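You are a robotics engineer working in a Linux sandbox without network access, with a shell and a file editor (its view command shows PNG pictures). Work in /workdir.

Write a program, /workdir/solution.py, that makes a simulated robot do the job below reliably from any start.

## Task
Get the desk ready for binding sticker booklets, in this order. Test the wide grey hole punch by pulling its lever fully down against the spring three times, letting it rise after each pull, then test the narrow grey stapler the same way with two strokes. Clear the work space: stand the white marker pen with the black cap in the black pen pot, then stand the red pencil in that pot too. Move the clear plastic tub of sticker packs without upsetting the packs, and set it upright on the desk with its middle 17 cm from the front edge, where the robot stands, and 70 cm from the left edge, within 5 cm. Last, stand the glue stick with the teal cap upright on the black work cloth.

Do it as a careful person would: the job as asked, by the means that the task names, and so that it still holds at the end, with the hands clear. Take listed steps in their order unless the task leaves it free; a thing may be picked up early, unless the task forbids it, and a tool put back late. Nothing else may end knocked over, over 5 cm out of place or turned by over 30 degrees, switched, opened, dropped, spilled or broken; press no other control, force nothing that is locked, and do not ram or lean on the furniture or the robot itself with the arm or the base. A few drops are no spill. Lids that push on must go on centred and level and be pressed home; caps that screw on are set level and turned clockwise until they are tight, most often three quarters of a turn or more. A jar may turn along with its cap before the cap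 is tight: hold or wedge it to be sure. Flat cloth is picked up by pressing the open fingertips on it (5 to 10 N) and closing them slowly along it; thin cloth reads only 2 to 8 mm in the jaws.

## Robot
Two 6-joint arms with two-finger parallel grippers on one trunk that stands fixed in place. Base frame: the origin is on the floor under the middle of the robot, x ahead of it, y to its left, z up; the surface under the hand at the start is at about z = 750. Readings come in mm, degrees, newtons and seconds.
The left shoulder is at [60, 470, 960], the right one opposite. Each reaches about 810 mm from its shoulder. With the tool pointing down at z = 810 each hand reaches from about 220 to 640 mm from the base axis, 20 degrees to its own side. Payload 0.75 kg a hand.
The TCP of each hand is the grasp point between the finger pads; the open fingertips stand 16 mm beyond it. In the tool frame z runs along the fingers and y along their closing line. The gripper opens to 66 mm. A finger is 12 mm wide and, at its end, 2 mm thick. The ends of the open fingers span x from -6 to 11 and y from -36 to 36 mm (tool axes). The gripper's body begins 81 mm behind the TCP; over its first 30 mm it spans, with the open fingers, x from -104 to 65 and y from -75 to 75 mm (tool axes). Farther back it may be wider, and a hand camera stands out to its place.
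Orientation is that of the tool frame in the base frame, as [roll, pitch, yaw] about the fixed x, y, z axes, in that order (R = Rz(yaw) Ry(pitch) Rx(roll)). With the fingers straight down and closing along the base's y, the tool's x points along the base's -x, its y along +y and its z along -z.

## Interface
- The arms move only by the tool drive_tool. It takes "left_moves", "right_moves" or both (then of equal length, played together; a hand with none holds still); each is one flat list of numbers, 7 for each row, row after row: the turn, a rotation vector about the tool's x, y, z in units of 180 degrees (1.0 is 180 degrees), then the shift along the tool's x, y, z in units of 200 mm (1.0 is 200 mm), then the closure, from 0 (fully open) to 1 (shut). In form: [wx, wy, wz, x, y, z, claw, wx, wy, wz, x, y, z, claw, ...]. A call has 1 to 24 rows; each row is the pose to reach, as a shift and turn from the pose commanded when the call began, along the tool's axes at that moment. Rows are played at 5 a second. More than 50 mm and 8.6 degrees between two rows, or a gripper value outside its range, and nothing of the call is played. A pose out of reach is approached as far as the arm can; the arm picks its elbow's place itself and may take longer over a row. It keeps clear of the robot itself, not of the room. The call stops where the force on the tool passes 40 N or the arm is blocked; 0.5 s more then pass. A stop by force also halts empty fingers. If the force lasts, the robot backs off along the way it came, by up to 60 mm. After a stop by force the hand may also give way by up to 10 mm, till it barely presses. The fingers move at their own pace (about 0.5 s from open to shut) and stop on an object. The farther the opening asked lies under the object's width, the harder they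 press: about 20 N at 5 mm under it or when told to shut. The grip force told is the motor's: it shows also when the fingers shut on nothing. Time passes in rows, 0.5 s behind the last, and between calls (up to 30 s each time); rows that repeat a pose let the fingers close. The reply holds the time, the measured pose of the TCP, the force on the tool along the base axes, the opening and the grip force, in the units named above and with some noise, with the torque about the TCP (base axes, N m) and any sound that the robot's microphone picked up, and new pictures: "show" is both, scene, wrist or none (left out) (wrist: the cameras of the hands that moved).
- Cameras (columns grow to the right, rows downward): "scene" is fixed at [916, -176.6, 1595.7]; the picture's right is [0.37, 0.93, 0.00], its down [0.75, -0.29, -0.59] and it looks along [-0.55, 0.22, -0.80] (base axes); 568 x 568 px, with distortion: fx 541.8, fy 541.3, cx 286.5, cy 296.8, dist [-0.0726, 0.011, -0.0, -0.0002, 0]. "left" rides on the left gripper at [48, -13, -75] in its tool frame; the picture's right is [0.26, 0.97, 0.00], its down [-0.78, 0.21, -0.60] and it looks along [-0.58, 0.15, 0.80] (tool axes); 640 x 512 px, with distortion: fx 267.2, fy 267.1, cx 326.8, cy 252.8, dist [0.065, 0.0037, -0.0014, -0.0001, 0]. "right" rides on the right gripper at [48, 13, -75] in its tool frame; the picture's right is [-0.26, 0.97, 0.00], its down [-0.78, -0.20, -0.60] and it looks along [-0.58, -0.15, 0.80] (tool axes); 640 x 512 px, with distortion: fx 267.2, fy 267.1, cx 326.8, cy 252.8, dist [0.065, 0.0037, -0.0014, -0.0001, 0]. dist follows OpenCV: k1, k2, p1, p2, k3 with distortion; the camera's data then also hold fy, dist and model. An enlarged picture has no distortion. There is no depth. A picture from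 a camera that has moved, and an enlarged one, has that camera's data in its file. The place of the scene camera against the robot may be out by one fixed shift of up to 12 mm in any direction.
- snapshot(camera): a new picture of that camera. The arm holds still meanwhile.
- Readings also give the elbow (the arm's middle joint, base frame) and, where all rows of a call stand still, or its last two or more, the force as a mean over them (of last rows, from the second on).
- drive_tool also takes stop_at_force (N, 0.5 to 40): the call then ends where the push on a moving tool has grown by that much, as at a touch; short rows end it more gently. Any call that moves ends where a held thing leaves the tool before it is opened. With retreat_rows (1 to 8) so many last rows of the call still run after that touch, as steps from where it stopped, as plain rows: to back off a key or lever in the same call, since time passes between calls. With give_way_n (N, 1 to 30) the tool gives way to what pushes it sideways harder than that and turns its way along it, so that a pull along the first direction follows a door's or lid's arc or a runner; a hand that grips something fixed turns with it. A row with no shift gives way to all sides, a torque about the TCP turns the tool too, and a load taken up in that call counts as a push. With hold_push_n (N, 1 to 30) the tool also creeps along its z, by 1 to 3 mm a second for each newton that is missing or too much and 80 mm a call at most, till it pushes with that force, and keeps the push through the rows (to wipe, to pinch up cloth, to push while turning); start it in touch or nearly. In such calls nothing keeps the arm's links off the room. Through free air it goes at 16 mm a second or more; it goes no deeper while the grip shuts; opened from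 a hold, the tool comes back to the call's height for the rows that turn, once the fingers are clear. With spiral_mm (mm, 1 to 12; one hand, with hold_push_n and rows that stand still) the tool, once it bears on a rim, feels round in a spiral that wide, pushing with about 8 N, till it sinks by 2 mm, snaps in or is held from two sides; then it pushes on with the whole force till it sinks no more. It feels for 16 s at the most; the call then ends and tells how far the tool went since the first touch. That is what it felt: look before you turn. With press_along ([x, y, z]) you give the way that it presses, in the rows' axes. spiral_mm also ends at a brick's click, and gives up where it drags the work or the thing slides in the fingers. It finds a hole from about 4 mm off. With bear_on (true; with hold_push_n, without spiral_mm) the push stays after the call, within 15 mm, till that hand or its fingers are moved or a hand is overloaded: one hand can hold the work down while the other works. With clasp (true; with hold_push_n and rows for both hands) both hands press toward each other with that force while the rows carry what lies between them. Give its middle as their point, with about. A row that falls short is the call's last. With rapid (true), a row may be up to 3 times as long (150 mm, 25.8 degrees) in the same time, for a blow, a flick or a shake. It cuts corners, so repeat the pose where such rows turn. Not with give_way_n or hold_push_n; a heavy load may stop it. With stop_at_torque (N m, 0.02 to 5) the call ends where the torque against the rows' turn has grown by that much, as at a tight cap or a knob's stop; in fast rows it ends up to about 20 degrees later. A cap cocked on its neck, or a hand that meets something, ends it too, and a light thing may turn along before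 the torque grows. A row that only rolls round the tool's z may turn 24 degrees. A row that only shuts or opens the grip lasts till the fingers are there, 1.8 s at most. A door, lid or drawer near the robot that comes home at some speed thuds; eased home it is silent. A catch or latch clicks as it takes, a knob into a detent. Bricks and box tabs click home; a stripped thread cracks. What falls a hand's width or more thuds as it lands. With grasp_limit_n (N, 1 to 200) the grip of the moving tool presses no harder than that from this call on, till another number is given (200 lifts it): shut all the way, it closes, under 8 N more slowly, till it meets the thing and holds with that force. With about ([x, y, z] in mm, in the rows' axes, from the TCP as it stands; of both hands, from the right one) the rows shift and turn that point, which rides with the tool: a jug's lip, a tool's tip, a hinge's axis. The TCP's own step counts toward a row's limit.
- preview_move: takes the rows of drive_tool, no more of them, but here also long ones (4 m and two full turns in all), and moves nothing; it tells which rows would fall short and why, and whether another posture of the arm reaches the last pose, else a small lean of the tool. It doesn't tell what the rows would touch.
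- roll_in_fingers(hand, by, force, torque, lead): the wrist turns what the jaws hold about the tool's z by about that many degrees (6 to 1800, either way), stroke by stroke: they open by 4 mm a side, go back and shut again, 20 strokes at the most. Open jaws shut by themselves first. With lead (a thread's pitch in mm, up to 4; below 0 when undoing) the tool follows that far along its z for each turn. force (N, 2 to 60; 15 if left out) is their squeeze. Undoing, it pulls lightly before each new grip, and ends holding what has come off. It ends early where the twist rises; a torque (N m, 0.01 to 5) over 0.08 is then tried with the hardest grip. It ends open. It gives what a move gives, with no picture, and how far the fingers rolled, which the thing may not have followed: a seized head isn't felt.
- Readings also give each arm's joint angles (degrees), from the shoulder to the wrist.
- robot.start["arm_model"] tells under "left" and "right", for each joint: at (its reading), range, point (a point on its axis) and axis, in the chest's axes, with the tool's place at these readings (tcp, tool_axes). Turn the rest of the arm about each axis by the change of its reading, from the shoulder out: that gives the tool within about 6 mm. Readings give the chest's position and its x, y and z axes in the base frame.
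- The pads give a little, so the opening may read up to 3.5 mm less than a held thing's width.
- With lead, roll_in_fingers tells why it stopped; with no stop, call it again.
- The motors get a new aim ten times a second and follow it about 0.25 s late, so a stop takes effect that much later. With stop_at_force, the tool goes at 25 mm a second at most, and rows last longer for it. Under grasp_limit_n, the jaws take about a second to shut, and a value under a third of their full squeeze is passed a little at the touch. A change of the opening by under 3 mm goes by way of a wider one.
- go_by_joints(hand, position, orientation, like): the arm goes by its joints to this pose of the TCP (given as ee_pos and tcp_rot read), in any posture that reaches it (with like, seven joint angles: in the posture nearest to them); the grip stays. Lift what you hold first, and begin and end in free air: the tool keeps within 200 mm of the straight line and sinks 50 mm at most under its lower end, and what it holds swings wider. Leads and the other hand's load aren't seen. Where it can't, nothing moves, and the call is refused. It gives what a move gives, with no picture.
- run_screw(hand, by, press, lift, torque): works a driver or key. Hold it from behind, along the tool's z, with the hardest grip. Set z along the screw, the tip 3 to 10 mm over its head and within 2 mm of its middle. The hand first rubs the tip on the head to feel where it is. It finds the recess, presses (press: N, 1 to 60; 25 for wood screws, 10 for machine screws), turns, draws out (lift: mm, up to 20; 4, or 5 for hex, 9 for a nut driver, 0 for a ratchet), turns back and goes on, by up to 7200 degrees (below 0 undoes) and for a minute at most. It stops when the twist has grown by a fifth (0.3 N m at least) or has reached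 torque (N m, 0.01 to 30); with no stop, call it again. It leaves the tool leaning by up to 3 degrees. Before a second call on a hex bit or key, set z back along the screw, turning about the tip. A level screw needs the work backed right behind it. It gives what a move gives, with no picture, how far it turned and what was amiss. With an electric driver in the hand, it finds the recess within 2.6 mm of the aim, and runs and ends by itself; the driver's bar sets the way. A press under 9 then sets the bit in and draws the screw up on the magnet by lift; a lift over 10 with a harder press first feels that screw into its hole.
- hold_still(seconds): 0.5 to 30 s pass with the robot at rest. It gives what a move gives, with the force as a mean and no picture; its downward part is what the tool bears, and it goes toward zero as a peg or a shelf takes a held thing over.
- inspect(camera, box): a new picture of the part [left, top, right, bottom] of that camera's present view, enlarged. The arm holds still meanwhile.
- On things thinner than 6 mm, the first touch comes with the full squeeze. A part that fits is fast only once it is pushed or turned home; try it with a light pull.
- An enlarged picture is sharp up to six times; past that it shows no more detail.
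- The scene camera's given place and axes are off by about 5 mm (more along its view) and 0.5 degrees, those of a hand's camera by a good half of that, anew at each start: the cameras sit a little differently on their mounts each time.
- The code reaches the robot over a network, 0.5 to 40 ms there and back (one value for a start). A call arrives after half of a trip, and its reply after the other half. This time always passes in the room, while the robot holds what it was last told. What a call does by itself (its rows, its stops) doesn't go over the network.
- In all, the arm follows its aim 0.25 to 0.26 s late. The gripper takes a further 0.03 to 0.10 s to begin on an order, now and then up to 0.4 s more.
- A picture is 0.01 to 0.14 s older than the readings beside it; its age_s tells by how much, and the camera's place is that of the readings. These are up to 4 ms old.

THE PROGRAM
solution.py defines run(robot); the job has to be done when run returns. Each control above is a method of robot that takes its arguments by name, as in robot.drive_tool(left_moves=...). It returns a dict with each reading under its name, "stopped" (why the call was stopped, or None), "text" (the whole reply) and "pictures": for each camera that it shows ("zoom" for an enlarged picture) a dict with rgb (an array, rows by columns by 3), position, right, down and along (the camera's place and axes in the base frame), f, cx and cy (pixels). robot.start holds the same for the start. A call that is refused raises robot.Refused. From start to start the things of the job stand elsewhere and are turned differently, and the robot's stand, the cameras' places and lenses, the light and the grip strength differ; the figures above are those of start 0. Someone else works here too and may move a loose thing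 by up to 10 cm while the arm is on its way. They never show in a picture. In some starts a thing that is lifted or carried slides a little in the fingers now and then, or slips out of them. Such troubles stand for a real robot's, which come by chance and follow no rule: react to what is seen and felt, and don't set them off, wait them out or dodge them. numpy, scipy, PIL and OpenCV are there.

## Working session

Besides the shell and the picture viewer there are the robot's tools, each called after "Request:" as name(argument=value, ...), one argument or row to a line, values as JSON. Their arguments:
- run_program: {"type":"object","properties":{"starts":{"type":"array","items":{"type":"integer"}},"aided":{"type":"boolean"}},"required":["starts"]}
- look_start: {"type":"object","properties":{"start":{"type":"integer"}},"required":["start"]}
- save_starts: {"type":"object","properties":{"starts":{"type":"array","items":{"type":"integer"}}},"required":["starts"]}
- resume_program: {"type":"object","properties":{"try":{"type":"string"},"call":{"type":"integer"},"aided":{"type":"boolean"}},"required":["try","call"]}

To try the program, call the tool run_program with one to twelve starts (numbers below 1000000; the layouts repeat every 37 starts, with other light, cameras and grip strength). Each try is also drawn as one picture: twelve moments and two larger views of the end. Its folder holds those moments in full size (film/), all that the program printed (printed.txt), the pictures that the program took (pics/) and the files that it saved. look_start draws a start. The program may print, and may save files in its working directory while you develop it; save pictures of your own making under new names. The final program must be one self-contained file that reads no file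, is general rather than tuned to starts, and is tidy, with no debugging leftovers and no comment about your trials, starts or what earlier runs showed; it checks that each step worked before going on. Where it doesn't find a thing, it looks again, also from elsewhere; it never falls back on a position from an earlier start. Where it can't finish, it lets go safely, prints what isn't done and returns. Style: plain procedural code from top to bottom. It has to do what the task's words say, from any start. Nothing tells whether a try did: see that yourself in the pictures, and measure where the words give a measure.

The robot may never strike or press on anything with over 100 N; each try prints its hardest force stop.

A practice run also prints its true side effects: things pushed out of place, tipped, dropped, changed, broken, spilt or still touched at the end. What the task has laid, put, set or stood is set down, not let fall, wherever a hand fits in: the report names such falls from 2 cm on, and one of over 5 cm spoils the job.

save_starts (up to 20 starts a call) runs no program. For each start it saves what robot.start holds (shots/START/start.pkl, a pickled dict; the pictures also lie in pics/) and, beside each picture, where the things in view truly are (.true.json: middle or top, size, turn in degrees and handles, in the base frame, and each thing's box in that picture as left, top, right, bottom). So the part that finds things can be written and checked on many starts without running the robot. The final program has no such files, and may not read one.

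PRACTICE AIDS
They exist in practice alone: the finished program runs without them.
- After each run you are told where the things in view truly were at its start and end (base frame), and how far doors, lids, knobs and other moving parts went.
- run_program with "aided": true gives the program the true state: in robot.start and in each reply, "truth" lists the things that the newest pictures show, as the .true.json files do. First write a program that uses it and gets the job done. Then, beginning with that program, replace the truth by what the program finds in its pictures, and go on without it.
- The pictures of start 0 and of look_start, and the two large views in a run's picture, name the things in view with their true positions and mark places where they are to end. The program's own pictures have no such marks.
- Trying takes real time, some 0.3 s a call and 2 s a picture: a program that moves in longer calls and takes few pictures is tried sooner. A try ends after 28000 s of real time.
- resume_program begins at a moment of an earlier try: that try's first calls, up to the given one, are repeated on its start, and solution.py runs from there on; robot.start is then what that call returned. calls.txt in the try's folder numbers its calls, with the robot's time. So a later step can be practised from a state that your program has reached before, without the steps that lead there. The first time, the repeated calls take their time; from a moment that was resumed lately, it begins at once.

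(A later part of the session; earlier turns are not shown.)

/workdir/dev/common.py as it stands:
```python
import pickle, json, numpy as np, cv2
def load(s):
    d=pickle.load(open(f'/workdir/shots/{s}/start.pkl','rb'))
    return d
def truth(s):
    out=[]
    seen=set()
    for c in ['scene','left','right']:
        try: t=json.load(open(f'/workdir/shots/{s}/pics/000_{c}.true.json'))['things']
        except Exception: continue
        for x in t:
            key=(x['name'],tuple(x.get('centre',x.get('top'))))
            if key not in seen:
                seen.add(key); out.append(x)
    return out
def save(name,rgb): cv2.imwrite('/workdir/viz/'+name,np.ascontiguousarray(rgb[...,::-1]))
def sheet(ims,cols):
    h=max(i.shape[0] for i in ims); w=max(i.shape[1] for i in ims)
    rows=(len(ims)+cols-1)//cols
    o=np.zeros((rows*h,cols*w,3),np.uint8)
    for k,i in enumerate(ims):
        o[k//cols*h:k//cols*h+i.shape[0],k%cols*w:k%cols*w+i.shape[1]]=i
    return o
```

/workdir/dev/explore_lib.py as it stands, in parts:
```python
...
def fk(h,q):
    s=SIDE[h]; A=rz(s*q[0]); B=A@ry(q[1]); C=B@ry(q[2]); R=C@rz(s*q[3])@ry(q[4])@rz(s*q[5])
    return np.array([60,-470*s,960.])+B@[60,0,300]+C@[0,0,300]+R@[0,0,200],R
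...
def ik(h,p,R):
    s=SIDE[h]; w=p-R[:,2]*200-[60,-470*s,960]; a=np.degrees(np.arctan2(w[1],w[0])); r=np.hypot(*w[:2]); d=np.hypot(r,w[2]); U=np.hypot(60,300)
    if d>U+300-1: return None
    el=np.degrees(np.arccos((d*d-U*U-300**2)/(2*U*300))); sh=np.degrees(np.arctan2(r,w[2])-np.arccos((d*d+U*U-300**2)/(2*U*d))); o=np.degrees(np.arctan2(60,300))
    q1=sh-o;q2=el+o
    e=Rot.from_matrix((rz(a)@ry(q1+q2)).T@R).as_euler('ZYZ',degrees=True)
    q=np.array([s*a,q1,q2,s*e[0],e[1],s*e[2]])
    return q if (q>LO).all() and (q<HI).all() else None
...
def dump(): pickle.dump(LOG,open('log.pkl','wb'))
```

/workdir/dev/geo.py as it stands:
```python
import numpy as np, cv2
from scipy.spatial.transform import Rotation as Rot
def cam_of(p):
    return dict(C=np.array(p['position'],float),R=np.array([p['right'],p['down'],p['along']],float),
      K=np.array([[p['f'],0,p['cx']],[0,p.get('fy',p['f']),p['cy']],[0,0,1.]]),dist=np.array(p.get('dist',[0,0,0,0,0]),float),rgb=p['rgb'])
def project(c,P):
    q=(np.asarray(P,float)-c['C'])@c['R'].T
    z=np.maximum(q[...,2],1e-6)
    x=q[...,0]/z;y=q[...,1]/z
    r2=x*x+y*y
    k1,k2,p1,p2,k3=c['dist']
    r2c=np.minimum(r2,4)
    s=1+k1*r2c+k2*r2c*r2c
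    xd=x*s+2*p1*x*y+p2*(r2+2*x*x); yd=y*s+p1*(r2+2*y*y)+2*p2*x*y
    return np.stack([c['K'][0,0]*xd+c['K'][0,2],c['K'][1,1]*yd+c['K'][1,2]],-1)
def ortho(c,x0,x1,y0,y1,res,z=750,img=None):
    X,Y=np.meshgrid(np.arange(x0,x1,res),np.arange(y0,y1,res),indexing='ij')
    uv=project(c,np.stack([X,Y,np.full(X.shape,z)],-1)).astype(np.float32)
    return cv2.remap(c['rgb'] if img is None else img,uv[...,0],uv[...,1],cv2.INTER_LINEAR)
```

```bash
cd /workdir/dev; cat >> common.py <<'E'
import glob
def runlog(d):
    L=pickle.load(open(f'/workdir/runs/{d}/log.pkl','rb'))
    for e in L:
        for c,p in e['pictures'].items():
            f=f"/workdir/runs/{d}/pics/{e['n']:03d}_{c}.png"
            im=cv2.imread(f); p['rgb']=None if im is None else np.ascontiguousarray(im[...,::-1])
    return L
E
python3 -c "
from common import *
from explore_lib import *
L=runlog('004_start0')
for e in L:
    if 'clock' in e and e['n']>4:
        h='left'; a=e['aim'][h]; p=np.array(e[h+'_ee_pos']); R=Rot.from_euler('xyz',e[h+'_tcp_rot'],degrees=True).as_matrix()
        q=np.delete(e[h+'_joint angles'],2); f=fk(h,q); qa=ik(h,*a)
        if e['n']%3==0 or e['tag'] in('small','low'): print(e['n'],e['tag'],(p-a[0]).round(1),'fk',(f[0]-p).round(0),'dq',None if qa is None else (q-qa).round(1),e[h+'_ft_force'])
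ims=[list(e['pictures'].values())[0]['rgb'] for e in L if e['tag'] in('flip','watch','low')]
save('w.png',cv2.resize(sheet([ims[i] for i in (0,3,5,8,9,10,11,12,13)],3),None,fx=.85,fy=.85,interpolation=cv2.INTER_AREA))
"
```

```text
6 down [ 1.8 -2.6 -4.9] fk [ 0. -0. -1.] dq [ 0.1  1.4 -0.5  0.4  0.2 -0.1] [12.9, -5.2, 3.6]
9 down [ 2.8 -0.6 -4. ] fk [ 0. -1. -0.] dq [-0.   1.4 -0.7 -0.2  0.3  0.3] [13.1, -6.8, 3.9]
12 down [-2.   2.4  2.3] fk [ 0. -0.  0.] dq [-0.2 -0.7  0.3  0.  -0.   0.1] [-9.1, 7.0, -6.7]
15 down [ 0.4 -2.  -2.3] fk [ 0. -0. -0.] dq [-0.   1.  -0.6  0.3  0.3 -0.1] [11.0, -9.9, 3.3]
18 down [ 4.4 -0.9 -6.8] fk [ 0.  0. -1.] dq [-0.2  1.7 -0.8  0.4  0.3 -0.1] [17.1, -3.1, 1.9]
21 down [  2.3   0.  -12.1] fk [ 1.  0. -0.] dq [-0.2  2.1 -0.9  0.1  0.6 -0.4] [18.1, -9.6, 2.4]
24 down [ 2.9 -3.6 -7.7] fk [ 1. -0. -0.] dq [ 0.1  1.7 -0.8  0.5 -0.   0.2] [13.9, -6.0, -0.3]
27 down [ 1.9  0.  -3.2] fk [ 1.  0. -0.] dq [-0.4  1.3 -0.5  0.5  0.5 -0.3] [12.1, 0.9, 5.0]
30 down [-1.4 -0.1  2.7] fk [ 0.  0. -0.] dq [-0.  -0.5  0.3  0.1 -0.2  0.3] [-15.6, 8.7, -5.0]
33 flip [-1.7 -0.   2. ] fk [ 1. -0. -1.] dq [-0.  -0.3  0.2  0.4 -0.1 -0.1] [-14.7, 2.3, -5.6]
36 flip [-2.3 -0.5  2.4] fk [ 0. -1. -0.] dq [ 0.2 -0.4  0.2 -0.1  0.1  0.1] [-16.6, 1.7, -4.8]
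39 flip [  3.   -0.3 -10.2] fk [ 1.  0. -0.] dq [-0.3  1.7 -0.8  0.7  0.8 -0.5] [16.4, -3.8, 2.1]
42 down [-0.7  1.6  2.6] fk [ 0. -0. -0.] dq [-0.3 -0.6  0.3  0.4 -0.3 -0. ] [-11.8, 8.6, -5.4]
45 small [-1.  -0.2  1.8] fk [ 0.  0. -0.] dq [-0.1 -0.4  0.3  0.3 -0.2  0. ] [-13.3, 6.7, -5.1]
46 small [-1.  -0.8  2.6] fk [ 0. -0. -0.] dq [ 0.1 -0.4  0.2  0.3 -0.2  0.1] [-13.5, 7.2, -5.2]
47 small [-1.6  0.1  3.1] fk [ 0. -0. -1.] dq [-0.  -0.5  0.2  0.3 -0.1  0.1] [-11.3, 6.2, -3.5]
48 small [-1.7  0.   2.3] fk [ 0. -0. -0.] dq [-0.  -0.6  0.4  0.3 -0.3 -0. ] [-13.4, 7.8, -5.4]
49 small [ 1.2 -0.1  2.2] fk [ 0. -0.  0.] dq [-0.2 -0.1 -0.3  0.3 -0.1 -0.2] [2.4, -1.7, 3.8]
50 small [ 1.4  0.  -0.7] fk [ 0. -0. -0.] dq [-0.2  0.4 -0.3  0.3  0.1 -0.2] [7.9, -3.7, 3.6]
51 small [ 2.1 -0.3 -2.9] fk [ 0. -0. -0.] dq [-0.3  0.9 -0.6  0.3  0.3 -0.3] [9.6, -6.0, 4.6]
52 small [ 2.2 -0.5 -6.7] fk [ 0.  0. -0.] dq [-0.3  1.3 -0.5  0.3  0.2 -0.3] [13.2, -8.5, 3.0]
53 small [ 1.6 -2.  -8. ] fk [ 0. -0. -1.] dq [-0.   1.6 -0.6  0.3  0.2  0.1] [14.2, -9.7, 3.7]
54 small [ 1.3 -2.7 -8.4] fk [ 0. -0. -1.] dq [ 0.1  1.7 -0.6  0.3  0.2  0.1] [15.3, -10.1, 3.0]
55 small [ 1.2 -2.7 -8.8] fk [ 0. -0. -0.] dq [ 0.1  1.6 -0.5  0.3  0.2  0.1] [14.0, -10.5, 2.5]
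56 small [ 0.7 -2.8 -8.1] fk [ 0. -0. -1.] dq [ 0.1  1.6 -0.5  0.3  0.3  0.1] [15.0, -9.4, 2.7]
57 small [ 0.7  0.3 -8. ] fk [ 0. -0. -0.] dq [-0.2  1.2 -0.1  0.3  0.2 -0.2] [7.9, -4.3, -0.8]
58 small [-0.1  0.6 -7.1] fk [ 0. -0. -0.] dq [-0.2  0.9  0.1  0.3  0.  -0.3] [-2.1, 2.1, -6.5]
59 small [ 0.2  0.5 -4.5] fk [ 0.  0. -1.] dq [-0.2  0.6  0.1  0.3 -0.1 -0.2] [-3.9, 3.6, -6.9]
60 small [ 0.5  1.5 -2.9] fk [ 0. -0. -0.] dq [-0.3  0.3  0.1  0.3 -0.1 -0.4] [-6.4, 5.5, -6.4]
61 small [0.8 0.7 0.2] fk [ 0. -0. -0.] dq [-0.3  0.2 -0.3  0.3  0.3 -0.3] [7.0, -4.2, 4.4]
62 small [0.9 0.5 1.1] fk [ 0. -0. -0.] dq [-0.3  0.1 -0.4  0.3  0.2 -0.3] [6.8, -3.5, 4.8]
63 small [0.4 0.8 0.8] fk [ 0. -1. -1.] dq [-0.2  0.  -0.1  0.3  0.1 -0.3] [6.9, -3.1, 5.0]
64 small [0.6 0.3 2.6] fk [ 0. -0. -0.] dq [-0.2 -0.1 -0.3  0.3  0.2 -0.3] [3.5, -2.1, 5.4]
65 small [ 0.2  0.9 -0.6] fk [ 0. -1. -0.] dq [-0.2  0.   0.1  0.3 -0.1 -0.3] [-6.7, 5.0, -4.7]
66 small [ 0.1  0.7 -1.7] fk [-0. -0. -1.] dq [-0.2  0.1  0.2  0.3 -0.2 -0.3] [-7.8, 6.1, -5.8]
67 small [ 0.1  0.8 -2.3] fk [-0. -0. -0.] dq [-0.2  0.2  0.2  0.3 -0.1 -0.3] [-7.8, 6.3, -6.9]
68 small [ 0.2  0.7 -3.5] fk [ 0. -0. -0.] dq [-0.2  0.3  0.2  0.3 -0.3 -0.3] [-6.7, 6.2, -6.6]
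69 small [ 0.5  0.6 -3.7] fk [-0. -0. -0.] dq [-0.2  0.4  0.2  0.3 -0.2 -0.3] [-6.4, 4.4, -6.1]
70 small [ 0.5  0.5 -3.9] fk [ 0. -0. -1.] dq [-0.2  0.5  0.2  0.3 -0.3 -0.3] [-4.8, 3.0, -5.2]
71 low [ 1.6 -1.7 -3.8] fk [ 1. -0.  0.] dq [-0.   1.3 -0.8  0.3  0.3 -0.1] [12.4, -8.4, -2.7]
72 low [ 2.9 -1.3  5. ] fk [ 0. -0. -0.] dq [-0.2 -0.7 -0.3  0.4  0.1 -0.4] [2.3, -1.0, 7.3]
73 low [ 4.  -2.1  5.6] fk [-0. -0. -0.] dq [-0.1 -0.7 -0.5  0.4  0.4 -0.4] [2.1, -1.0, 6.3]
74 low [-1.9 -0.5 -8.3] fk [ 0. -1. -0.] dq [-0.   1.   0.7  0.5 -0.4 -0.1] [2.2, -1.0, -9.1][ WARN:0@0.695] global loadsave.cpp:275 findDecoder imread_('/workdir/runs/004_start0/pics/008_left.png'): can't open/read file: check file path/integrity
[ WARN:0@0.753] global loadsave.cpp:275 findDecoder imread_('/workdir/runs/004_start0/pics/012_left.png'): can't open/read file: check file path/integrity
[ WARN:0@0.771] global loadsave.cpp:275 findDecoder imread_('/workdir/runs/004_start0/pics/015_left.png'): can't open/read file: check file path/integrity
[ WARN:0@0.771] global loadsave.cpp:275 findDecoder imread_('/workdir/runs/004_start0/pics/016_left.png'): can't open/read file: check file path/integrity
[ WARN:0@0.771] global loadsave.cpp:275 findDecoder imread_('/workdir/runs/004_start0/pics/017_left.png'): can't open/read file: check file path/integrity
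[ WARN:0@0.851] global loadsave.cpp:275 findDecoder imread_('/workdir/runs/004_start0/pics/024_left.png'): can't open/read file: check file path/integrity
[ WARN:0@0.892] global loadsave.cpp:275 findDecoder imread_('/workdir/runs/004_start0/pics/027_left.png'): can't open/read file: check file path/integrity
[ WARN:0@0.893] global loadsave.cpp:275 findDecoder imread_('/workdir/runs/004_start0/pics/028_left.png'): can't open/read file: check file path/integrity
[ WARN:0@0.911] global loadsave.cpp:275 findDecoder imread_('/workdir/runs/004_start0/pics/031_left.png'): can't open/read file: check file path/integrity
[ WARN:0@0.911] global loadsave.cpp:275 findDecoder imread_('/workdir/runs/004_start0/pics/032_left.png'): can't open/read file: check file path/integrity
[ WARN:0@0.954] global loadsave.cpp:275 findDecoder imread_('/workdir/runs/004_start0/pics/035_left.png'): can't open/read file: check file path/integrity
[ WARN:0@0.972] global loadsave.cpp:275 findDecoder imread_('/workdir/runs/004_start0/pics/037_left.png'): can't open/read file: check file path/integrity
[ WARN:0@1.013] global loadsave.cpp:275 findDecoder imread_('/workdir/runs/004_start0/pics/040_right.png'): can't open/read file: check file path/integrity
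[ WARN:0@1.014] global loadsave.cpp:275 findDecoder imread_('/workdir/runs/004_start0/pics/041_right.png'): can't open/read file: check file path/integrity
[ WARN:0@1.014] global loadsave.cpp:275 findDecoder imread_('/workdir/runs/004_start0/pics/042_left.png'): can't open/read file: check file path/integrity
[ WARN:0@1.014] global loadsave.cpp:275 findDecoder imread_('/workdir/runs/004_start0/pics/043_right.png'): can't open/read file: check file path/integrity
[ WARN:0@1.014] global loadsave.cpp:275 findDecoder imread_('/workdir/runs/004_start0/pics/044_right.png'): can't open/read file: check file path/integrity
[ WARN:0@1.014] global loadsave.cpp:275 findDecoder imread_('/workdir/runs/004_start0/pics/045_left.png'): can't open/read file: check file path/integrity
[ WARN:0@1.033] global loadsave.cpp:275 findDecoder imread_('/workdir/runs/004_start0/pics/047_left.png'): can't open/read file: check file path/integrity
[ WARN:0@1.113] global loadsave.cpp:275 findDecoder imread_('/workdir/runs/004_start0/pics/052_left.png'): can't open/read file: check file path/integrity
[ WARN:0@1.173] global loadsave.cpp:275 findDecoder imread_('/workdir/runs/004_start0/pics/056_left.png'): can't open/read file: check file path/integrity
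[ WARN:0@1.173] global loadsave.cpp:275 findDecoder imread_('/workdir/runs/004_start0/pics/057_left.png'): can't open/read file: check file path/integrity
[ WARN:0@1.173] global loadsave.cpp:275 findDecoder imread_('/workdir/runs/004_start0/pics/058_left.png'): can't open/read file: check file path/integrity
[ WARN:0@1.191] global loadsave.cpp:275 findDecoder imread_('/workdir/runs/004_start0/pics/060_left.png'): can't open/read file: check file path/integrity
[ WARN:0@1.191] global loadsave.cpp:275 findDecoder imread_('/workdir/runs/004_start0/pics/061_left.png'): can't open/read file: check file path/integrity
[ WARN:0@1.191] global loadsave.cpp:275 findDecoder imread_('/workdir/runs/004_start0/pics/062_left.png'): can't open/read file: check file path/integrity
[ WARN:0@1.209] global loadsave.cpp:275 findDecoder imread_('/workdir/runs/004_start0/pics/064_left.png'): can't open/read file: check file path/integrity
[ WARN:0@1.365] global loadsave.cpp:275 findDecoder imread_('/workdir/runs/004_start0/pics/073_left.png'): can't open/read file: check file path/integrity
Traceback (most recent call last):
  File "<string>", line 11, in <module>
    save('w.png',cv2.resize(sheet([ims[i] for i in (0,3,5,8,9,10,11,12,13)],3),None,fx=.85,fy=.85,interpolation=cv2.INTER_AREA))
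                            ~~~~~^^^^^^^^^^^^^^^^^^^^^^^^^^^^^^^^^^^^^^^^^^^^^
  File "/workdir/dev/common.py", line 18, in sheet
    h=max(i.shape[0] for i in ims); w=max(i.shape[1] for i in ims)
  File "/workdir/dev/common.py", line 18, in <genexpr>
    h=max(i.shape[0] for i in ims); w=max(i.shape[1] for i in ims)
          ^^^^^^^
AttributeError: 'NoneType' object has no attribute 'shape'
```

View /workdir/viz/w.png

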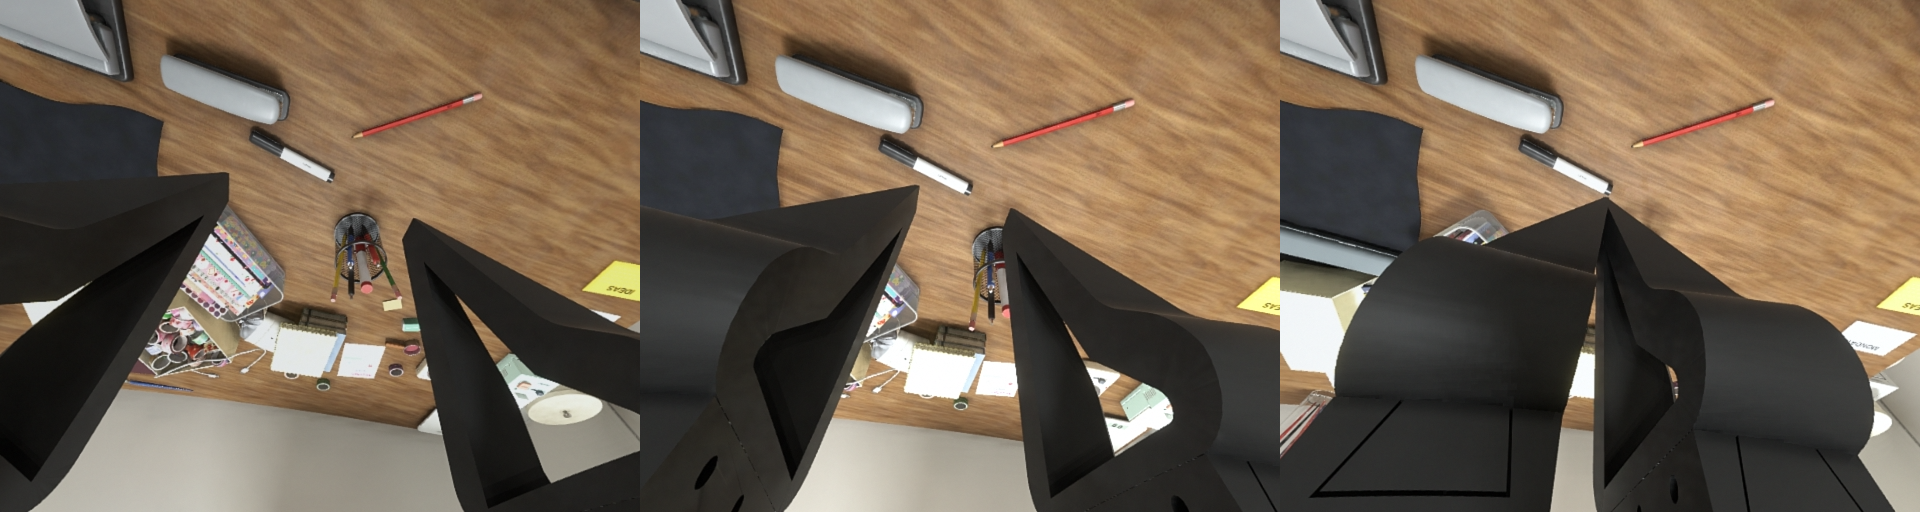

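```bash
cd /workdir/dev; df -h /workdir | tail -1; du -sh ../runs/004_start0; sed -i 's/im=cv2.imread(f); p/import os; im=cv2.imread(f) if os.path.exists(f) else None; p/' common.py; cat > an1.py <<'E'
from common import *
from geo import *
from explore_lib import fk,ik,rz,ry
from scipy.optimize import least_squares
import sys
RES=1.0
def wood(rgb):
    f=cv2.GaussianBlur(rgb.astype(np.float32),(0,0),0.8)+2
    a=np.log(f[...,0]/f[...,1]); b=np.log(f[...,1]/f[...,2])
    return (a>0.15)&(a<0.7)&(b>0.1)&(b<0.75)&(f[...,0]>35)
def grain(o,m):
    g=np.log(o.astype(np.float32).sum(2)+10); w=m.astype(np.float32)
    lo=cv2.GaussianBlur(g*w,(0,0),6)/(cv2.GaussianBlur(w,(0,0),6)+1e-3)
    return cv2.GaussianBlur(np.clip(g-lo,-.15,.15)*w,(0,0),1.0)
B=(100,900,-450,850)
def layer(c):
    X,Y=np.meshgrid(np.arange(B[0],B[1]),np.arange(B[2],B[3]),indexing='ij'); P=np.stack([X,Y,np.full(X.shape,750)],-1)
    front=((P-c['C'])@c['R'][2]>0.3*np.linalg.norm(P-c['C'],axis=-1))
    o=ortho(c,*B,RES); m=cv2.erode((ortho(c,*B,RES,img=wood(c['rgb']).astype(np.uint8))&front).astype(np.uint8),np.ones((5,5)))>0
    return grain(o,m),m
def match(c,ref,refm,S,P=20):
    g,m=layer(c); out=[]
    for i in range(P+S,g.shape[0]-P-S,16):
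        for j in range(P+S,g.shape[1]-P-S,16):
            if m[i-P:i+P,j-P:j+P].mean()<0.9 or refm[i-P:i+P,j-P:j+P].mean()<0.7: continue
            r=cv2.matchTemplate(ref[i-P-S:i+P+S,j-P-S:j+P+S],g[i-P:i+P,j-P:j+P],cv2.TM_CCOEFF_NORMED)
            _,v,_,(b,a)=cv2.minMaxLoc(r)
            if a in(0,2*S) or b in(0,2*S): continue
            da=0.5*(r[a-1,b]-r[a+1,b])/(r[a-1,b]-2*v+r[a+1,b]-1e-9); db=0.5*(r[a,b-1]-r[a,b+1])/(r[a,b-1]-2*v+r[a,b+1]-1e-9)
            out.append((B[0]+i-.5,B[2]+j-.5,a-S+da,b-S+db,v))
    return np.array(out).reshape(-1,5)
def nudge(c0,x,pivot):
    D=Rot.from_rotvec(x[:3]/57.3).as_matrix(); cc=dict(c0); cc['R']=c0['R']@D.T; cc['C']=pivot+x[3:]+D@(c0['C']-pivot); return cc
def rays(c,uv):
    n=cv2.undistortPoints(np.asarray(uv,float).reshape(-1,1,2),c['K'],c['dist']).reshape(-1,2)
    return np.c_[n,np.ones(len(n))]@c['R']
def onplane(c,uv,z=750):
    d=rays(c,uv); return c['C']+d*((z-c['C'][2])/d[:,2])[:,None]
if __name__=='__main__':
  for run in sys.argv[1:]:
    L=runlog(run); sc=cam_of(L[0]['pictures']['scene']); ref,refm=layer(sc); out=[]
    for e in L:
        for h in('left','right'):
            if h not in e['pictures'] or e['pictures'][h]['rgb'] is None: continue
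            c0=cam_of(e['pictures'][h]); tcp=np.array(e[h+'_ee_pos']); x=np.zeros(6); c=c0; ok=True
            for S in (50,12,4):
                M=match(c,ref,refm,S); M=M[M[:,4]>0.6]
                if len(M)<8: ok=False;break
                P=np.c_[M[:,:2],np.full(len(M),750)]; uv=project(c,P); Q=P.copy(); Q[:,:2]+=M[:,2:4]
                for fs in (10,3,1):
                    r=least_squares(lambda x:np.r_[(project(nudge(c0,x,tcp),Q)-uv).ravel(),x[3:]/30],x,loss='cauchy',f_scale=fs); x=r.x
                c=nudge(c0,x,tcp)
            if not ok: print(e['n'],h,'fail'); continue
            er=np.linalg.norm(r.fun[:-3].reshape(-1,2),axis=1); k=er<2
            out.append(dict(n=e['n'],h=h,tag=e['tag'],uv=uv[k],suv=project(sc,Q[k]),x=x,c0={k:v for k,v in c0.items() if k!='rgb'},tcp=tcp,q=np.delete(e[h+'_joint angles'],2),rot=e[h+'_tcp_rot'],elbow=e[h+'_elbow'],aim=e['aim'][h]))
    pickle.dump((sc,out),open(f'reg_{run}.pkl','wb'))
E
python3 an1.py 004_start0 & python3 an1.py 004_start4; wait
cat > an2.py <<'E'
from an1 import *
for run in sys.argv[1:]:
    sc,V=pickle.load(open(f'reg_{run}.pkl','rb')); V=[v for v in V if len(v['uv'])>25]
    from scipy.sparse import lil_matrix
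    for v in V:
        k=np.random.default_rng(0).permutation(len(v['uv']))[:60]; v['uv']=v['uv'][k]; v['suv']=v['suv'][k]
    def res(x):
        s=nudge(sc,x[:6],sc['C']); o=[x[:3]/0.5,x[3:6]/8]
        for i,v in enumerate(V):
            y=x[6+6*i:12+6*i]; o+=[(project(nudge(v['c0'],y,v['tcp']),onplane(s,v['suv']))-v['uv']).ravel()/0.5,y[3:]/6]
        return np.concatenate(o)
    x0=np.r_[np.zeros(6),np.concatenate([v['x'] for v in V])]; n=len(res(x0)); S=lil_matrix((n,len(x0))); S[:,:6]=1; k=6
    for i,v in enumerate(V): m=2*len(v['uv'])+3; S[k:k+m,6+6*i:12+6*i]=1; k+=m
    from scipy.optimize._numdiff import approx_derivative,group_columns
    g=group_columns(S)
    r=least_squares(res,x0,jac=lambda x:approx_derivative(res,x,method='2-point',abs_step=1e-3,sparsity=(S,g)).toarray(),loss='soft_l1',max_nfev=15)
    print(run,'scene',r.x[:6].round(2),'rms px',np.sqrt(np.mean(r.fun**2))*.5)
    for i,v in enumerate(V):
        y=r.x[6+6*i:12+6*i]; v['x']=y; R=Rot.from_euler('xyz',v['rot'],degrees=True).as_matrix()
        q=ik(v['h'],v['tcp']+y[3:],Rot.from_rotvec(y[:3]/57.3).as_matrix()@R); q0=ik(v['h'],v['tcp'],R)
        if v['tag']!='small' or i%3==0: print(v['n'],v['h'][0],v['tag'],len(v['uv']),'q',v['q'].round(0).astype(int),'err',y.round(1),'dq',None if q is None else (q-q0).round(1))
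    pickle.dump((nudge(sc,r.x[:6],sc['C']),V),open(f'ba_{run}.pkl','wb'))
E
python3 an2.py 004_start0 004_start4
```

```text
/dev/vda        252G  1.7G   80G   2% /
36M	../runs/004_start0
9 left fail
10 left fail
11 left fail
14 left fail
18 left fail
19 left fail
20 left fail
22 left fail
25 left fail
26 left fail
30 left fail
33 left fail
34 left fail
36 left fail
38 left fail
39 left fail
46 left fail
48 left fail
49 left fail
50 left fail
51 left fail
53 left fail
54 left fail
55 left fail
71 left fail
74 left fail
9 left fail
10 left fail
11 left fail
14 left fail
19 left fail
20 left fail
22 left fail
25 left fail
26 left fail
30 left fail
33 left fail
34 left fail
36 left fail
38 left fail
39 left fail
46 left fail
48 left fail
49 left fail
50 left fail
51 left fail
53 left fail
54 left fail
55 left fail
72 left fail
74 left fail
004_start0 scene [ 0.54  0.03  0.09 -1.16 -6.2  -8.6 ] rms px 0.3295111665168253
0 l  60 q [ 39   0  80   0 100  39] err [-1.4  0.6  0.6 -4.9  2.2 -2.9] dq [-0.6 -1.4  2.3  1.5 -1.3  0.2]
0 r  60 q [55 32 54  0 94 55] err [-1.6  3.7 -3.   4.2 -9.3 -3.7] dq [-1.8  1.8 -2.2  2.1  3.8  1.4]
5 r park 60 q [ 27 -10 103   1  87  27] err [ 0.2  3.9 -3.4 -0.4 -0.1 -5.9] dq [-1.3  2.2 -1.   2.   2.3  2. ]
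6 l down 60 q [ 19  -6 107   0  76  37] err [-1.6  0.2  1.2 -4.3  1.2 -3.3] dq [-0.9 -0.9  1.7  1.6 -1.1 -0.1]
7 l down 60 q [ 45   4  86   7  79 152] err [-1.3  1.1  0.9 -6.9 -1.4 -2. ] dq [ 0.1 -0.9  1.7  1.6 -1.1  0.9]
63 l small 60 q [33 10 91  0 80 33] err [-1.8  0.2  1.2 -2.6  0.9  7.1] dq [-0.7 -1.3  0.4  1.6  0.1  0.3]
67 l small 60 q [33 10 90  0 80 33] err [-2.  -0.   1.2  6.5  1.9  4.7] dq [-1.5 -0.  -0.8  1.7 -0.2 -0.6]
70 l small 60 q [33 10 89  0 82 33] err [-1.4  0.7  1.2  0.7  0.9 -8. ] dq [-0.9  0.1  1.4  1.6 -1.7  0. ]
004_start4 scene [-0.14 -0.16  0.17 -4.98 -0.1  -6.33] rms px 0.25657034104696724
0 l  60 q [39  1 80  0 99 39] err [-2.4  1.5  3.9 -4.7  0.3 -1.5] dq [-1.2 -1.1  1.6  2.9 -0.9  3.1]
0 r  60 q [54 26 62  0 93 54] err [ 0.  -0.1  0.5  0.  -2.1 -5.8] dq [-0.1 -0.5  1.9 -0.1 -1.5 -0.6]
5 r park 60 q [ 27 -10 103   0  87  27] err [ 0.   0.2  0.5  0.6 -0.1 -4.6] dq [-0.2  0.3  0.6  0.1 -0.7 -0.7]
6 l down 60 q [ 19  -6 108   0  76  37] err [-3.1  0.7  4.9 -3.7 -0.6 -1. ] dq [-1.5 -0.9  1.2  3.1 -0.7  2.7]
7 l down 60 q [ 45   4  87   7  79 152] err [-2.4  2.5  4.3 -6.5 -2.1  0.6] dq [-0.5 -1.   1.4  2.8 -0.9  3.7]
63 l small 60 q [33 10 90  0 80 33] err [-2.7  1.7  4.9 -2.9  1.8  5.1] dq [-1.5 -0.9  0.3  3.2  0.5  2.9]
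67 l small 60 q [33 10 90  0 80 33] err [-2.8  1.2  4.8  7.3 -0.1  5.9] dq [-2.   0.6 -1.9  3.1  0.7  2.4]
70 l small 60 q [33 10 89  0 82 33] err [-2.4  1.7  4.8  1.6  0.7 -9.4] dq [-1.7  0.5  1.1  3.  -1.5  2.6]
```

```bash
cd /workdir/dev; ls ../runs/004_start0/pics | tr '\n' ' ' | sed 's/\.json//g' | cut -c1-1500; echo; python3 -c "
from common import *
L=runlog('004_start0')
for f in sorted(glob.glob('../runs/004_start0/pics/*left.json')):
    j=json.load(open(f)); m=[e['n'] for e in L if 'left' in e['pictures'] and np.abs(e['pictures']['left']['position']-j['position']).max()<0.06]
    print(f[-13:-10],m,end='; ')
"; sed -n 5,14p ../runs/004_start0/calls.txt
```

```text
000_left 000_left.png 000_right 000_right.png 000_scene 000_scene.png 001_zoom 001_zoom.png 002_zoom 002_zoom.png 003_zoom 003_zoom.png 004_zoom 004_zoom.png 005_right 005_right.png 006_left 006_left.png 007_left 007_left.png 009_left 009_left.png 010_left 010_left.png 011_left 011_left.png 013_left 013_left.png 014_left 014_left.png 018_left 018_left.png 019_left 019_left.png 020_left 020_left.png 022_left 022_left.png 023_left 023_left.png 025_left 025_left.png 026_left 026_left.png 030_left 030_left.png 033_left 033_left.png 034_left 034_left.png 036_left 036_left.png 038_left 038_left.png 039_left 039_left.png 043_left 043_left.png 044_left 044_left.png 046_left 046_left.png 048_left 048_left.png 049_left 049_left.png 050_left 050_left.png 051_left 051_left.png 053_left 053_left.png 054_left 054_left.png 055_left 055_left.png 056_right 056_right.png 058_right 058_right.png 059_left 059_left.png 061_right 061_right.png 062_right 062_right.png 063_left 063_left.png 065_left 065_left.png 066_left 066_left.png 067_left 067_left.png 068_left 068_left.png 069_left 069_left.png 070_left 070_left.png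 071_left 071_left.png 072_left 072_left.png 074_left 074_left.png 075_left 075_left.png 076_left 076_left.png 077_left 077_left.png 078_left 078_left.png 079_left 079_left.png 080_left 080_left.png 081_left 081_left.png 083_left 083_left.png 084_left 084_left.png 085_left 085_left.png 086_left 086_left.png 087_left 087_left.png 088_left 088_left.png 089_left 089_left.png 090_left 090

000 [0]; 006 [6]; 007 [7]; 009 [8]; 010 [9]; 011 [10]; 013 [11]; 014 [12]; 018 [14]; 019 [15]; 020 [16]; 022 [17]; 023 [18]; 025 [19]; 026 [20]; 030 [22]; 033 [24]; 034 [25]; 036 [26]; 038 [27]; 039 [28]; 043 [30]; 044 [31]; 046 [32]; 048 [33]; 049 [34]; 050 [35]; 051 [36]; 053 [37]; 054 [38]; 055 [39]; 059 [42]; 063 [45]; 065 [46]; 066 [47]; 067 [48]; 068 [49]; 069 [50]; 070 [51]; 071 [52]; 072 [53]; 074 [54]; 075 [55]; 076 [56]; 077 [57]; 078 [58]; 079 [59]; 080 [60]; 081 [61]; 083 [62]; 084 [63]; 085 [64]; 086 [65]; 087 [66]; 088 [67]; 089 [68]; 090 [69]; 092 [70]; 093 [71]; 094 [72]; 095 [73]; 096 [74]; 5 2.5 s drive_tool
6 4.1 s drive_tool
7 7.3 s drive_tool
8 9.6 s drive_tool
9 12.0 s drive_tool
10 17.2 s drive_tool
11 20.2 s drive_tool
12 25.7 s drive_tool
13 31.1 s drive_tool
14 32.1 s drive_tool
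```

```bash
cd /workdir/dev; python3 - <<'E'
s=open('common.py').read()
s=s[:s.index('import glob')]+'''import glob,os
def runlog(d):
    L=pickle.load(open(f'/workdir/runs/{d}/log.pkl','rb'))
    files={c:sorted(glob.glob(f'/workdir/runs/{d}/pics/*_{c}.png'),key=lambda f:int(os.path.basename(f).split('_')[0])) for c in('left','right','scene','zoom')}
    for e in L:
        for c,p in e['pictures'].items():
            p['file']=files[c].pop(0); p['rgb']=np.ascontiguousarray(cv2.imread(p['file'])[...,::-1])
    return L
'''
open('common.py','w').write(s)
E
python3 an1.py 004_start0 & python3 an1.py 004_start4; wait; python3 an2.py 004_start0 004_start4 | grep -v ' r ' | head -75;  python3 -c "
from common import *
L=runlog('004_start0')
ims=[list(e['pictures'].values())[0]['rgb'] for e in L if e['tag'] in('flip','watch','low') and e['pictures']]
save('w.png',cv2.resize(sheet([ims[i] for i in (0,3,5,8,9,10,11,12,13)],3),None,fx=.85,fy=.85,interpolation=cv2.INTER_AREA))
"
```

```text
004_start0 scene [ 0.53 -0.01  0.22  6.88 -8.55 -2.38] rms px 0.3540682445112754
0 l  60 q [ 39   0  80   0 100  39] err [-1.4  0.5  0.7 -1.9  1.1 -0.1] dq [-0.8 -0.8  1.   1.5 -0.7  0.2]
6 l down 60 q [ 19  -6 107   0  76  37] err [-1.6  0.1  1.3 -1.1  0.9 -1.3] dq [-1.  -0.5  0.8  1.6 -0.7 -0. ]
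7 l down 60 q [ 45   4  86   7  79 152] err [-1.3  1.1  1.1 -3.  -3.2  0.5] dq [-0.1 -0.2  0.3  1.6 -0.4  0.9]
8 l down 60 q [ 13  31  50   4  98 124] err [-1.7  0.3  0.8 -0.6 -1.1 -0. ] dq [-0.5 -0.3  0.7  1.7 -0.5  0.5]
9 l down 60 q [ 34  -2 101  13  91 108] err [-1.3  1.   1.4 -2.6 -1.9  1.5] dq [-0.5 -0.3  0.4  1.8 -0.   0.6]
10 l down 60 q [ 43  22  59  -9  90 -45] err [-1.6  0.8  0.7  3.5 -1.  -0.1] dq [-0.9  0.5 -1.   1.7 -0.   0.1]
11 l down 60 q [ 22 -13 107  -4  89  17] err [-1.6  0.3  1.1 -0.5  0.9 -1.3] dq [-1.3 -0.3  0.5  1.6 -0.5 -0.3]
12 l down 60 q [  30   -5   95    1   93 -157] err [-1.6  0.8  1.  -0.8 -4.8 -1. ] dq [-0.3  0.2 -0.   1.8 -0.3  0.7]
14 l down 60 q [ 0 19 69 20 93 13] err [-1.8 -0.1  1.   2.   2.   0.3] dq [-1.   0.1  0.2  1.8 -0.4 -0. ]
15 l down 60 q [ 43  -4 105 -13  89 150] err [-1.4  0.9  1.3 -4.4 -1.  -2. ] dq [-0.4 -0.4  0.6  1.8 -0.3  0.6]
16 l down 60 q [16 19 64  9 86 69] err [-1.5  0.2  0.9 -0.6 -0.1 -0.2] dq [-0.5 -0.5  1.   1.4 -0.8  0.4]
17 l down 60 q [43 30 57 -4 78 31] err [-1.6  0.8  0.9  2.4  1.3 -0.3] dq [-0.9 -0.1  0.3  1.7 -0.6  0.2]
18 l down 60 q [ 8  2 91  8 80  7] err [-1.7 -0.2  1.2  1.1  1.2 -0.8] dq [-1.  -0.2  0.6  1.7 -0.8 -0. ]
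19 l down 60 q [ 53   7  91   2  75 -42] err [-1.4  1.1  1.3  1.4 -2.7 -0.1] dq [-0.7  0.3 -0.3  1.6 -0.5  0.4]
20 l down 60 q [ 18  40  31 -15 114 -45] err [-1.8 -0.   0.3  4.   2.9 -0.8] dq [-1.1  0.9 -1.7  1.8  0.3 -0.2]
22 l down 60 q [ 29  21  78  -2  78 157] err [-1.6  0.6  1.3 -1.8 -2.5 -0.9] dq [-0.3 -0.2  0.5  1.6 -0.5  0.7]
24 l down 60 q [  22   10   90  -11   88 -113] err [-1.7  0.4  1.2  1.4 -2.8 -2.6] dq [-0.6  0.5 -0.4  1.8 -0.3  0.4]
25 l down 60 q [45 10 88 -2 91 -3] err [-1.4  0.7  1.3  0.3  0.3 -1.4] dq [-0.9 -0.3  0.6  1.6 -0.8  0.2]
26 l down 60 q [ 16   9  86   8  80 147] err [-1.6  0.3  1.2 -1.8 -3.5  0.7] dq [-0.2 -0.4  0.5  1.6 -0.5  0.8]
27 l down 60 q [ -5 -21 114  14  79 -14] err [-1.9 -0.6  1.1  1.2  1.7 -1.1] dq [-1.8 -0.1  0.7  2.1 -0.7 -1. ]
28 l down 60 q [ 41  -4 113 -18  53 124] err [-1.4  0.7  1.4 -2.5  0.6 -3.8] dq [-0.4 -0.2  0.8  1.2 -0.8  1. ]
30 l down 60 q [  30   28   61    0   91 -114] err [-1.6  0.5  1.   1.7 -3.7  0.8] dq [-0.4  0.4 -0.9  1.7  0.   0.6]
31 l down 60 q [ 20  -6 113   0  65   9] err [-1.7  0.3  1.5  1.1  1.7 -1.1] dq [-1.3 -0.   0.3  1.9 -0.6 -0.4]
32 l flip 60 q [ 20  -6 111  10  24 168] err [-1.8  0.5  1.3  1.6 -0.9  0.9] dq [-0.   0.2 -0.2  0.6 -0.3  1.6]
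33 l flip 60 q [ 17   7  87  18  46 154] err [-1.8  0.3  1.1  1.2 -2.3  2.5] dq [-0.   0.1 -0.2  1.1 -0.3  1.2]
34 l flip 60 q [ 19  21  76   8  43 168] err [-1.9  0.4  1.1  2.3 -1.3  1.5] dq [-0.3  0.3 -0.5  1.4 -0.1  0.9]
35 l flip 60 q [ 13  12  90  21  42 149] err [-1.8  0.3  1.3  1.6 -1.3  1.7] dq [-0.2  0.1 -0.1  1.2 -0.4  1.1]
36 l flip 60 q [ 10  18  76  34  60 121] err [-1.8  0.4  1.2  1.4 -1.3  3. ] dq [-0.2 -0.1  0.1  1.4 -0.5  0.9]
37 l flip 60 q [ 13  13  92  17  33 157] err [-1.8  0.3  1.3  2.9 -0.7  1.4] dq [-0.2  0.3 -0.5  1.1 -0.1  1.1]
38 l flip 60 q [  2  13  82  31  42 139] err [-1.9 -0.   1.1  2.4 -0.1  2.8] dq [-0.2  0.2 -0.3  1.3 -0.3  1. ]
39 l flip 60 q [ 20   1 104  11  28 166] err [-1.8  0.4  1.3  1.8 -1.   1.1] dq [-0.1  0.2 -0.2  0.9 -0.3  1.4]
42 l down 60 q [33  9 90  0 81 33] err [-1.4  0.5  1.3 -0.5  0.5 -0.9] dq [-0.8 -0.3  0.7  1.5 -0.7  0.3]
46 l small 60 q [32 10 88  0 81 32] err [-1.5  0.4  1.3 -0.5  1.3 -1.1] dq [-0.9 -0.5  0.9  1.6 -0.8  0.2]
49 l small 60 q [32 11 87  0 82 32] err [-1.5  0.5  1.2 -0.1  0.9 -0.9] dq [-0.9 -0.3  0.7  1.6 -0.7  0.2]
52 l small 60 q [33 11 89  0 81 33] err [-1.5  0.5  1.3 -0.4  0.9 -0.7] dq [-0.8 -0.4  0.7  1.6 -0.7  0.2]
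55 l small 60 q [32 10 90  0 81 32] err [-1.5  0.4  1.3 -0.5  0.8 -1.1] dq [-0.8 -0.4  0.8  1.5 -0.8  0.2]
58 l small 60 q [32 10 90  0 81 32] err [-1.4  0.5  1.3 -0.7  0.6 -1. ] dq [-0.8 -0.4  0.7  1.5 -0.7  0.3]
61 l small 60 q [33 10 90  0 81 33] err [-1.6  0.5  1.3 -0.7  1.2 -1. ] dq [-0.9 -0.5  0.9  1.6 -0.8  0.1]
64 l small 60 q [33 10 91  0 79 33] err [-1.5  0.5  1.3 -0.3  1.3 -0.7] dq [-0.9 -0.4  0.7  1.6 -0.7  0.1]
67 l small 60 q [33 10 90  0 80 33] err [-1.5  0.5  1.3 -0.4  1.2 -1.1] dq [-0.9 -0.4  0.8  1.6 -0.8  0.2]
70 l small 60 q [33 10 89  0 82 33] err [-1.5  0.5  1.3 -0.3  0.8 -0.9] dq [-0.8 -0.4  0.7  1.5 -0.7  0.2]
71 l low 60 q [ 27   0 123   0  58  27] err [-1.3  0.2  1.9 -1.1  1.1 -2.2] dq [-0.9 -0.2  0.8  1.5 -0.9  0.2]
72 l low 60 q [ 27   7 129   0  43  27] err [-1.1  0.2  2.3 -0.3  1.7 -2.1] dq [-0.9  0.   0.6  1.5 -0.9  0.2]
73 l low 60 q [ 27  12 130   0  37  27] err [-1.   0.1  2.4 -0.2  1.6 -2.3] dq [-0.8  0.1  0.5  1.5 -1.   0.4]
74 l low 60 q [ 27  -8 112   0  77  27] err [-1.6  0.3  1.4 -1.3  1.3 -1.4] dq [-1.2 -0.5  0.9  1.7 -0.8 -0.2]
004_start4 scene [-0.12 -0.14 -0.04 -3.58 -3.92 -5.1 ] rms px 0.27802325348602624
0 l  60 q [39  1 80  0 99 39] err [-2.4  1.6  3.7 -1.7 -0.2 -0.3] dq [-1.4 -0.5  0.7  2.9 -0.5  2.7]
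6 l down 60 q [ 19  -6 108   0  76  37] err [-3.1  0.7  4.7 -0.3 -0.8 -0. ] dq [-1.7 -0.3  0.4  3.1 -0.4  2.4]
7 l down 60 q [ 45   4  87   7  79 152] err [-2.4  2.5  4.1 -3.7 -2.8  1.5] dq [-0.7 -0.5  0.6  2.9 -0.5  3.4]
8 l down 60 q [ 13  30  51   4  97 125] err [-3.1  0.6  3.8 -1.4 -2.6  0.4] dq [-0.9 -0.7  1.3  3.1 -1.   3.2]
9 l down 60 q [ 33  -2 102  13  90 108] err [-1.7  1.8  4.7 -2.8 -3.1  2.8] dq [-1.1 -0.6  0.6  3.  -0.3  3.1]
10 l down 60 q [ 43  22  59  -9  90 -45] err [-3.2  1.7  3.7  2.6 -0.3 -0.6] dq [-1.4  0.3 -0.5  3.1 -0.2  2.8]
11 l down 60 q [ 22 -13 107  -4  89  16] err [-2.9  0.5  4.3 -0.1 -0.8 -0.8] dq [-2.  -0.2  0.3  3.  -0.6  2.2]
12 l down 60 q [  30   -5   95    1   93 -157] err [-2.5  1.2  4.3 -0.7 -6.1 -0.2] dq [-0.8  0.2 -0.1  3.  -0.4  3.4]
14 l down 60 q [ 0 19 70 20 93 12] err [-3.2  1.   4.   3.2  1.4  2. ] dq [-1.5  0.3 -0.1  3.2 -0.2  2.7]
15 l down 60 q [ 42  -4 105 -13  89 150] err [-2.6  0.9  4.5 -5.2 -2.7 -2.6] dq [-1.  -0.4  0.5  3.1 -0.5  3.2]
16 l down 60 q [16 20 64  9 86 69] err [-3.3  1.3  4.  -0.8 -0.2  0.3] dq [-1.2 -0.5  1.1  3.  -0.8  3.1]
17 l down 60 q [43 30 57 -4 78 31] err [-3.4  2.3  3.8  0.8  2.5 -0.5] dq [-1.4 -0.6  1.1  3.3 -0.9  2.7]
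18 l down 60 q [ 9  2 91  8 79  7] err [-3.5  0.5  4.3  1.9  0.3  0.3] dq [-1.6 -0.1  0.4  3.2 -0.7  2.5]
19 l down 60 q [ 52   7  91   2  74 -42] err [-2.4  2.1  4.6 -1.1 -0.8 -0.5] dq [-1.1 -0.5  0.9  2.7 -1.2  3.2]
20 l down 60 q [ 18  40  29 -15 115 -45] err [-2.9 -0.6  3.   2.4  2.7 -2.4] dq [-1.4 -0.6  1.2  3.2 -1.4  3. ]
22 l down 60 q [ 29  20  78  -2  78 157] err [-3.   1.   4.6 -2.  -3.6 -0.2] dq [-0.7 -0.3  0.5  3.  -0.7  3.4]
24 l down 60 q [  22    9   90  -11   88 -113] err [-2.8  0.   4.6  1.6 -4.  -3.5] dq [-1.1  0.5 -0.3  3.  -0.6  3.2]
25 l down 60 q [45 11 88 -2 91 -3] err [-2.1  1.3  4.4 -0.1  0.9 -1. ] dq [-1.6 -0.4  0.7  2.8 -0.8  2.5]
26 l down 60 q [ 16   9  86   8  81 147] err [-3.1  0.9  4.4 -0.9 -4.7  1.8] dq [-0.7 -0.4  0.5  3.  -0.7  3.4]
27 l down 60 q [ -5 -22 115  14  79 -14] err [-3.8  0.2  4.4  4.2 -0.2  1.6] dq [-2.2  0.4 -0.   3.5 -0.3  2. ]
28 l down 60 q [ 41  -4 113 -19  53 125] err [-3.8  1.8  4.6 -3.7  1.1 -3.3] dq [-1.1 -0.5  0.8  3.2 -0.8  2.9]
30 l down 60 q [  30   28   61    0   92 -114] err [-2.8  1.1  4.2  2.  -3.6 -0.2] dq [-0.9  0.4 -0.6  3.  -0.3  3.3]
31 l down 60 q [ 20  -6 113   0  65   8] err [-3.4  0.8  5.   1.1  0.3 -0.3] dq [-1.8 -0.1  0.2  3.3 -0.6  2.2]
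32 l flip 60 q [ 20  -6 112  10  24 168] err [-5.3  1.8  3.8  2.8  1.1  1.9] dq [-0.7  0.2 -0.2  3.1 -0.3  3.4]
33 l flip 60 q [ 17   7  88  17  46 154] err [-4.9  1.7  3.6  1.2 -0.5  3.7] dq [-0.7 -0.2  0.3  3.  -0.7  3.4]
34 l flip 60 q [ 19  21  77   8  42 167] err [-5.   1.8  3.8  2.5  0.2  2. ] dq [-0.8  0.2 -0.2  3.1 -0.3  3.4]
35 l flip 60 q [ 13  12  90  21  42 149] err [-4.8  1.5  4.1  3.1 -0.4  3.3] dq [-0.7  0.1 -0.1  3.  -0.5  3.5]
36 l flip 60 q [ 10  19  76  35  60 121] err [-4.4  2.4  4.   1.8  0.2  5.5] dq [-0.8 -0.2  0.4  3.2 -0.5  3.5]
```

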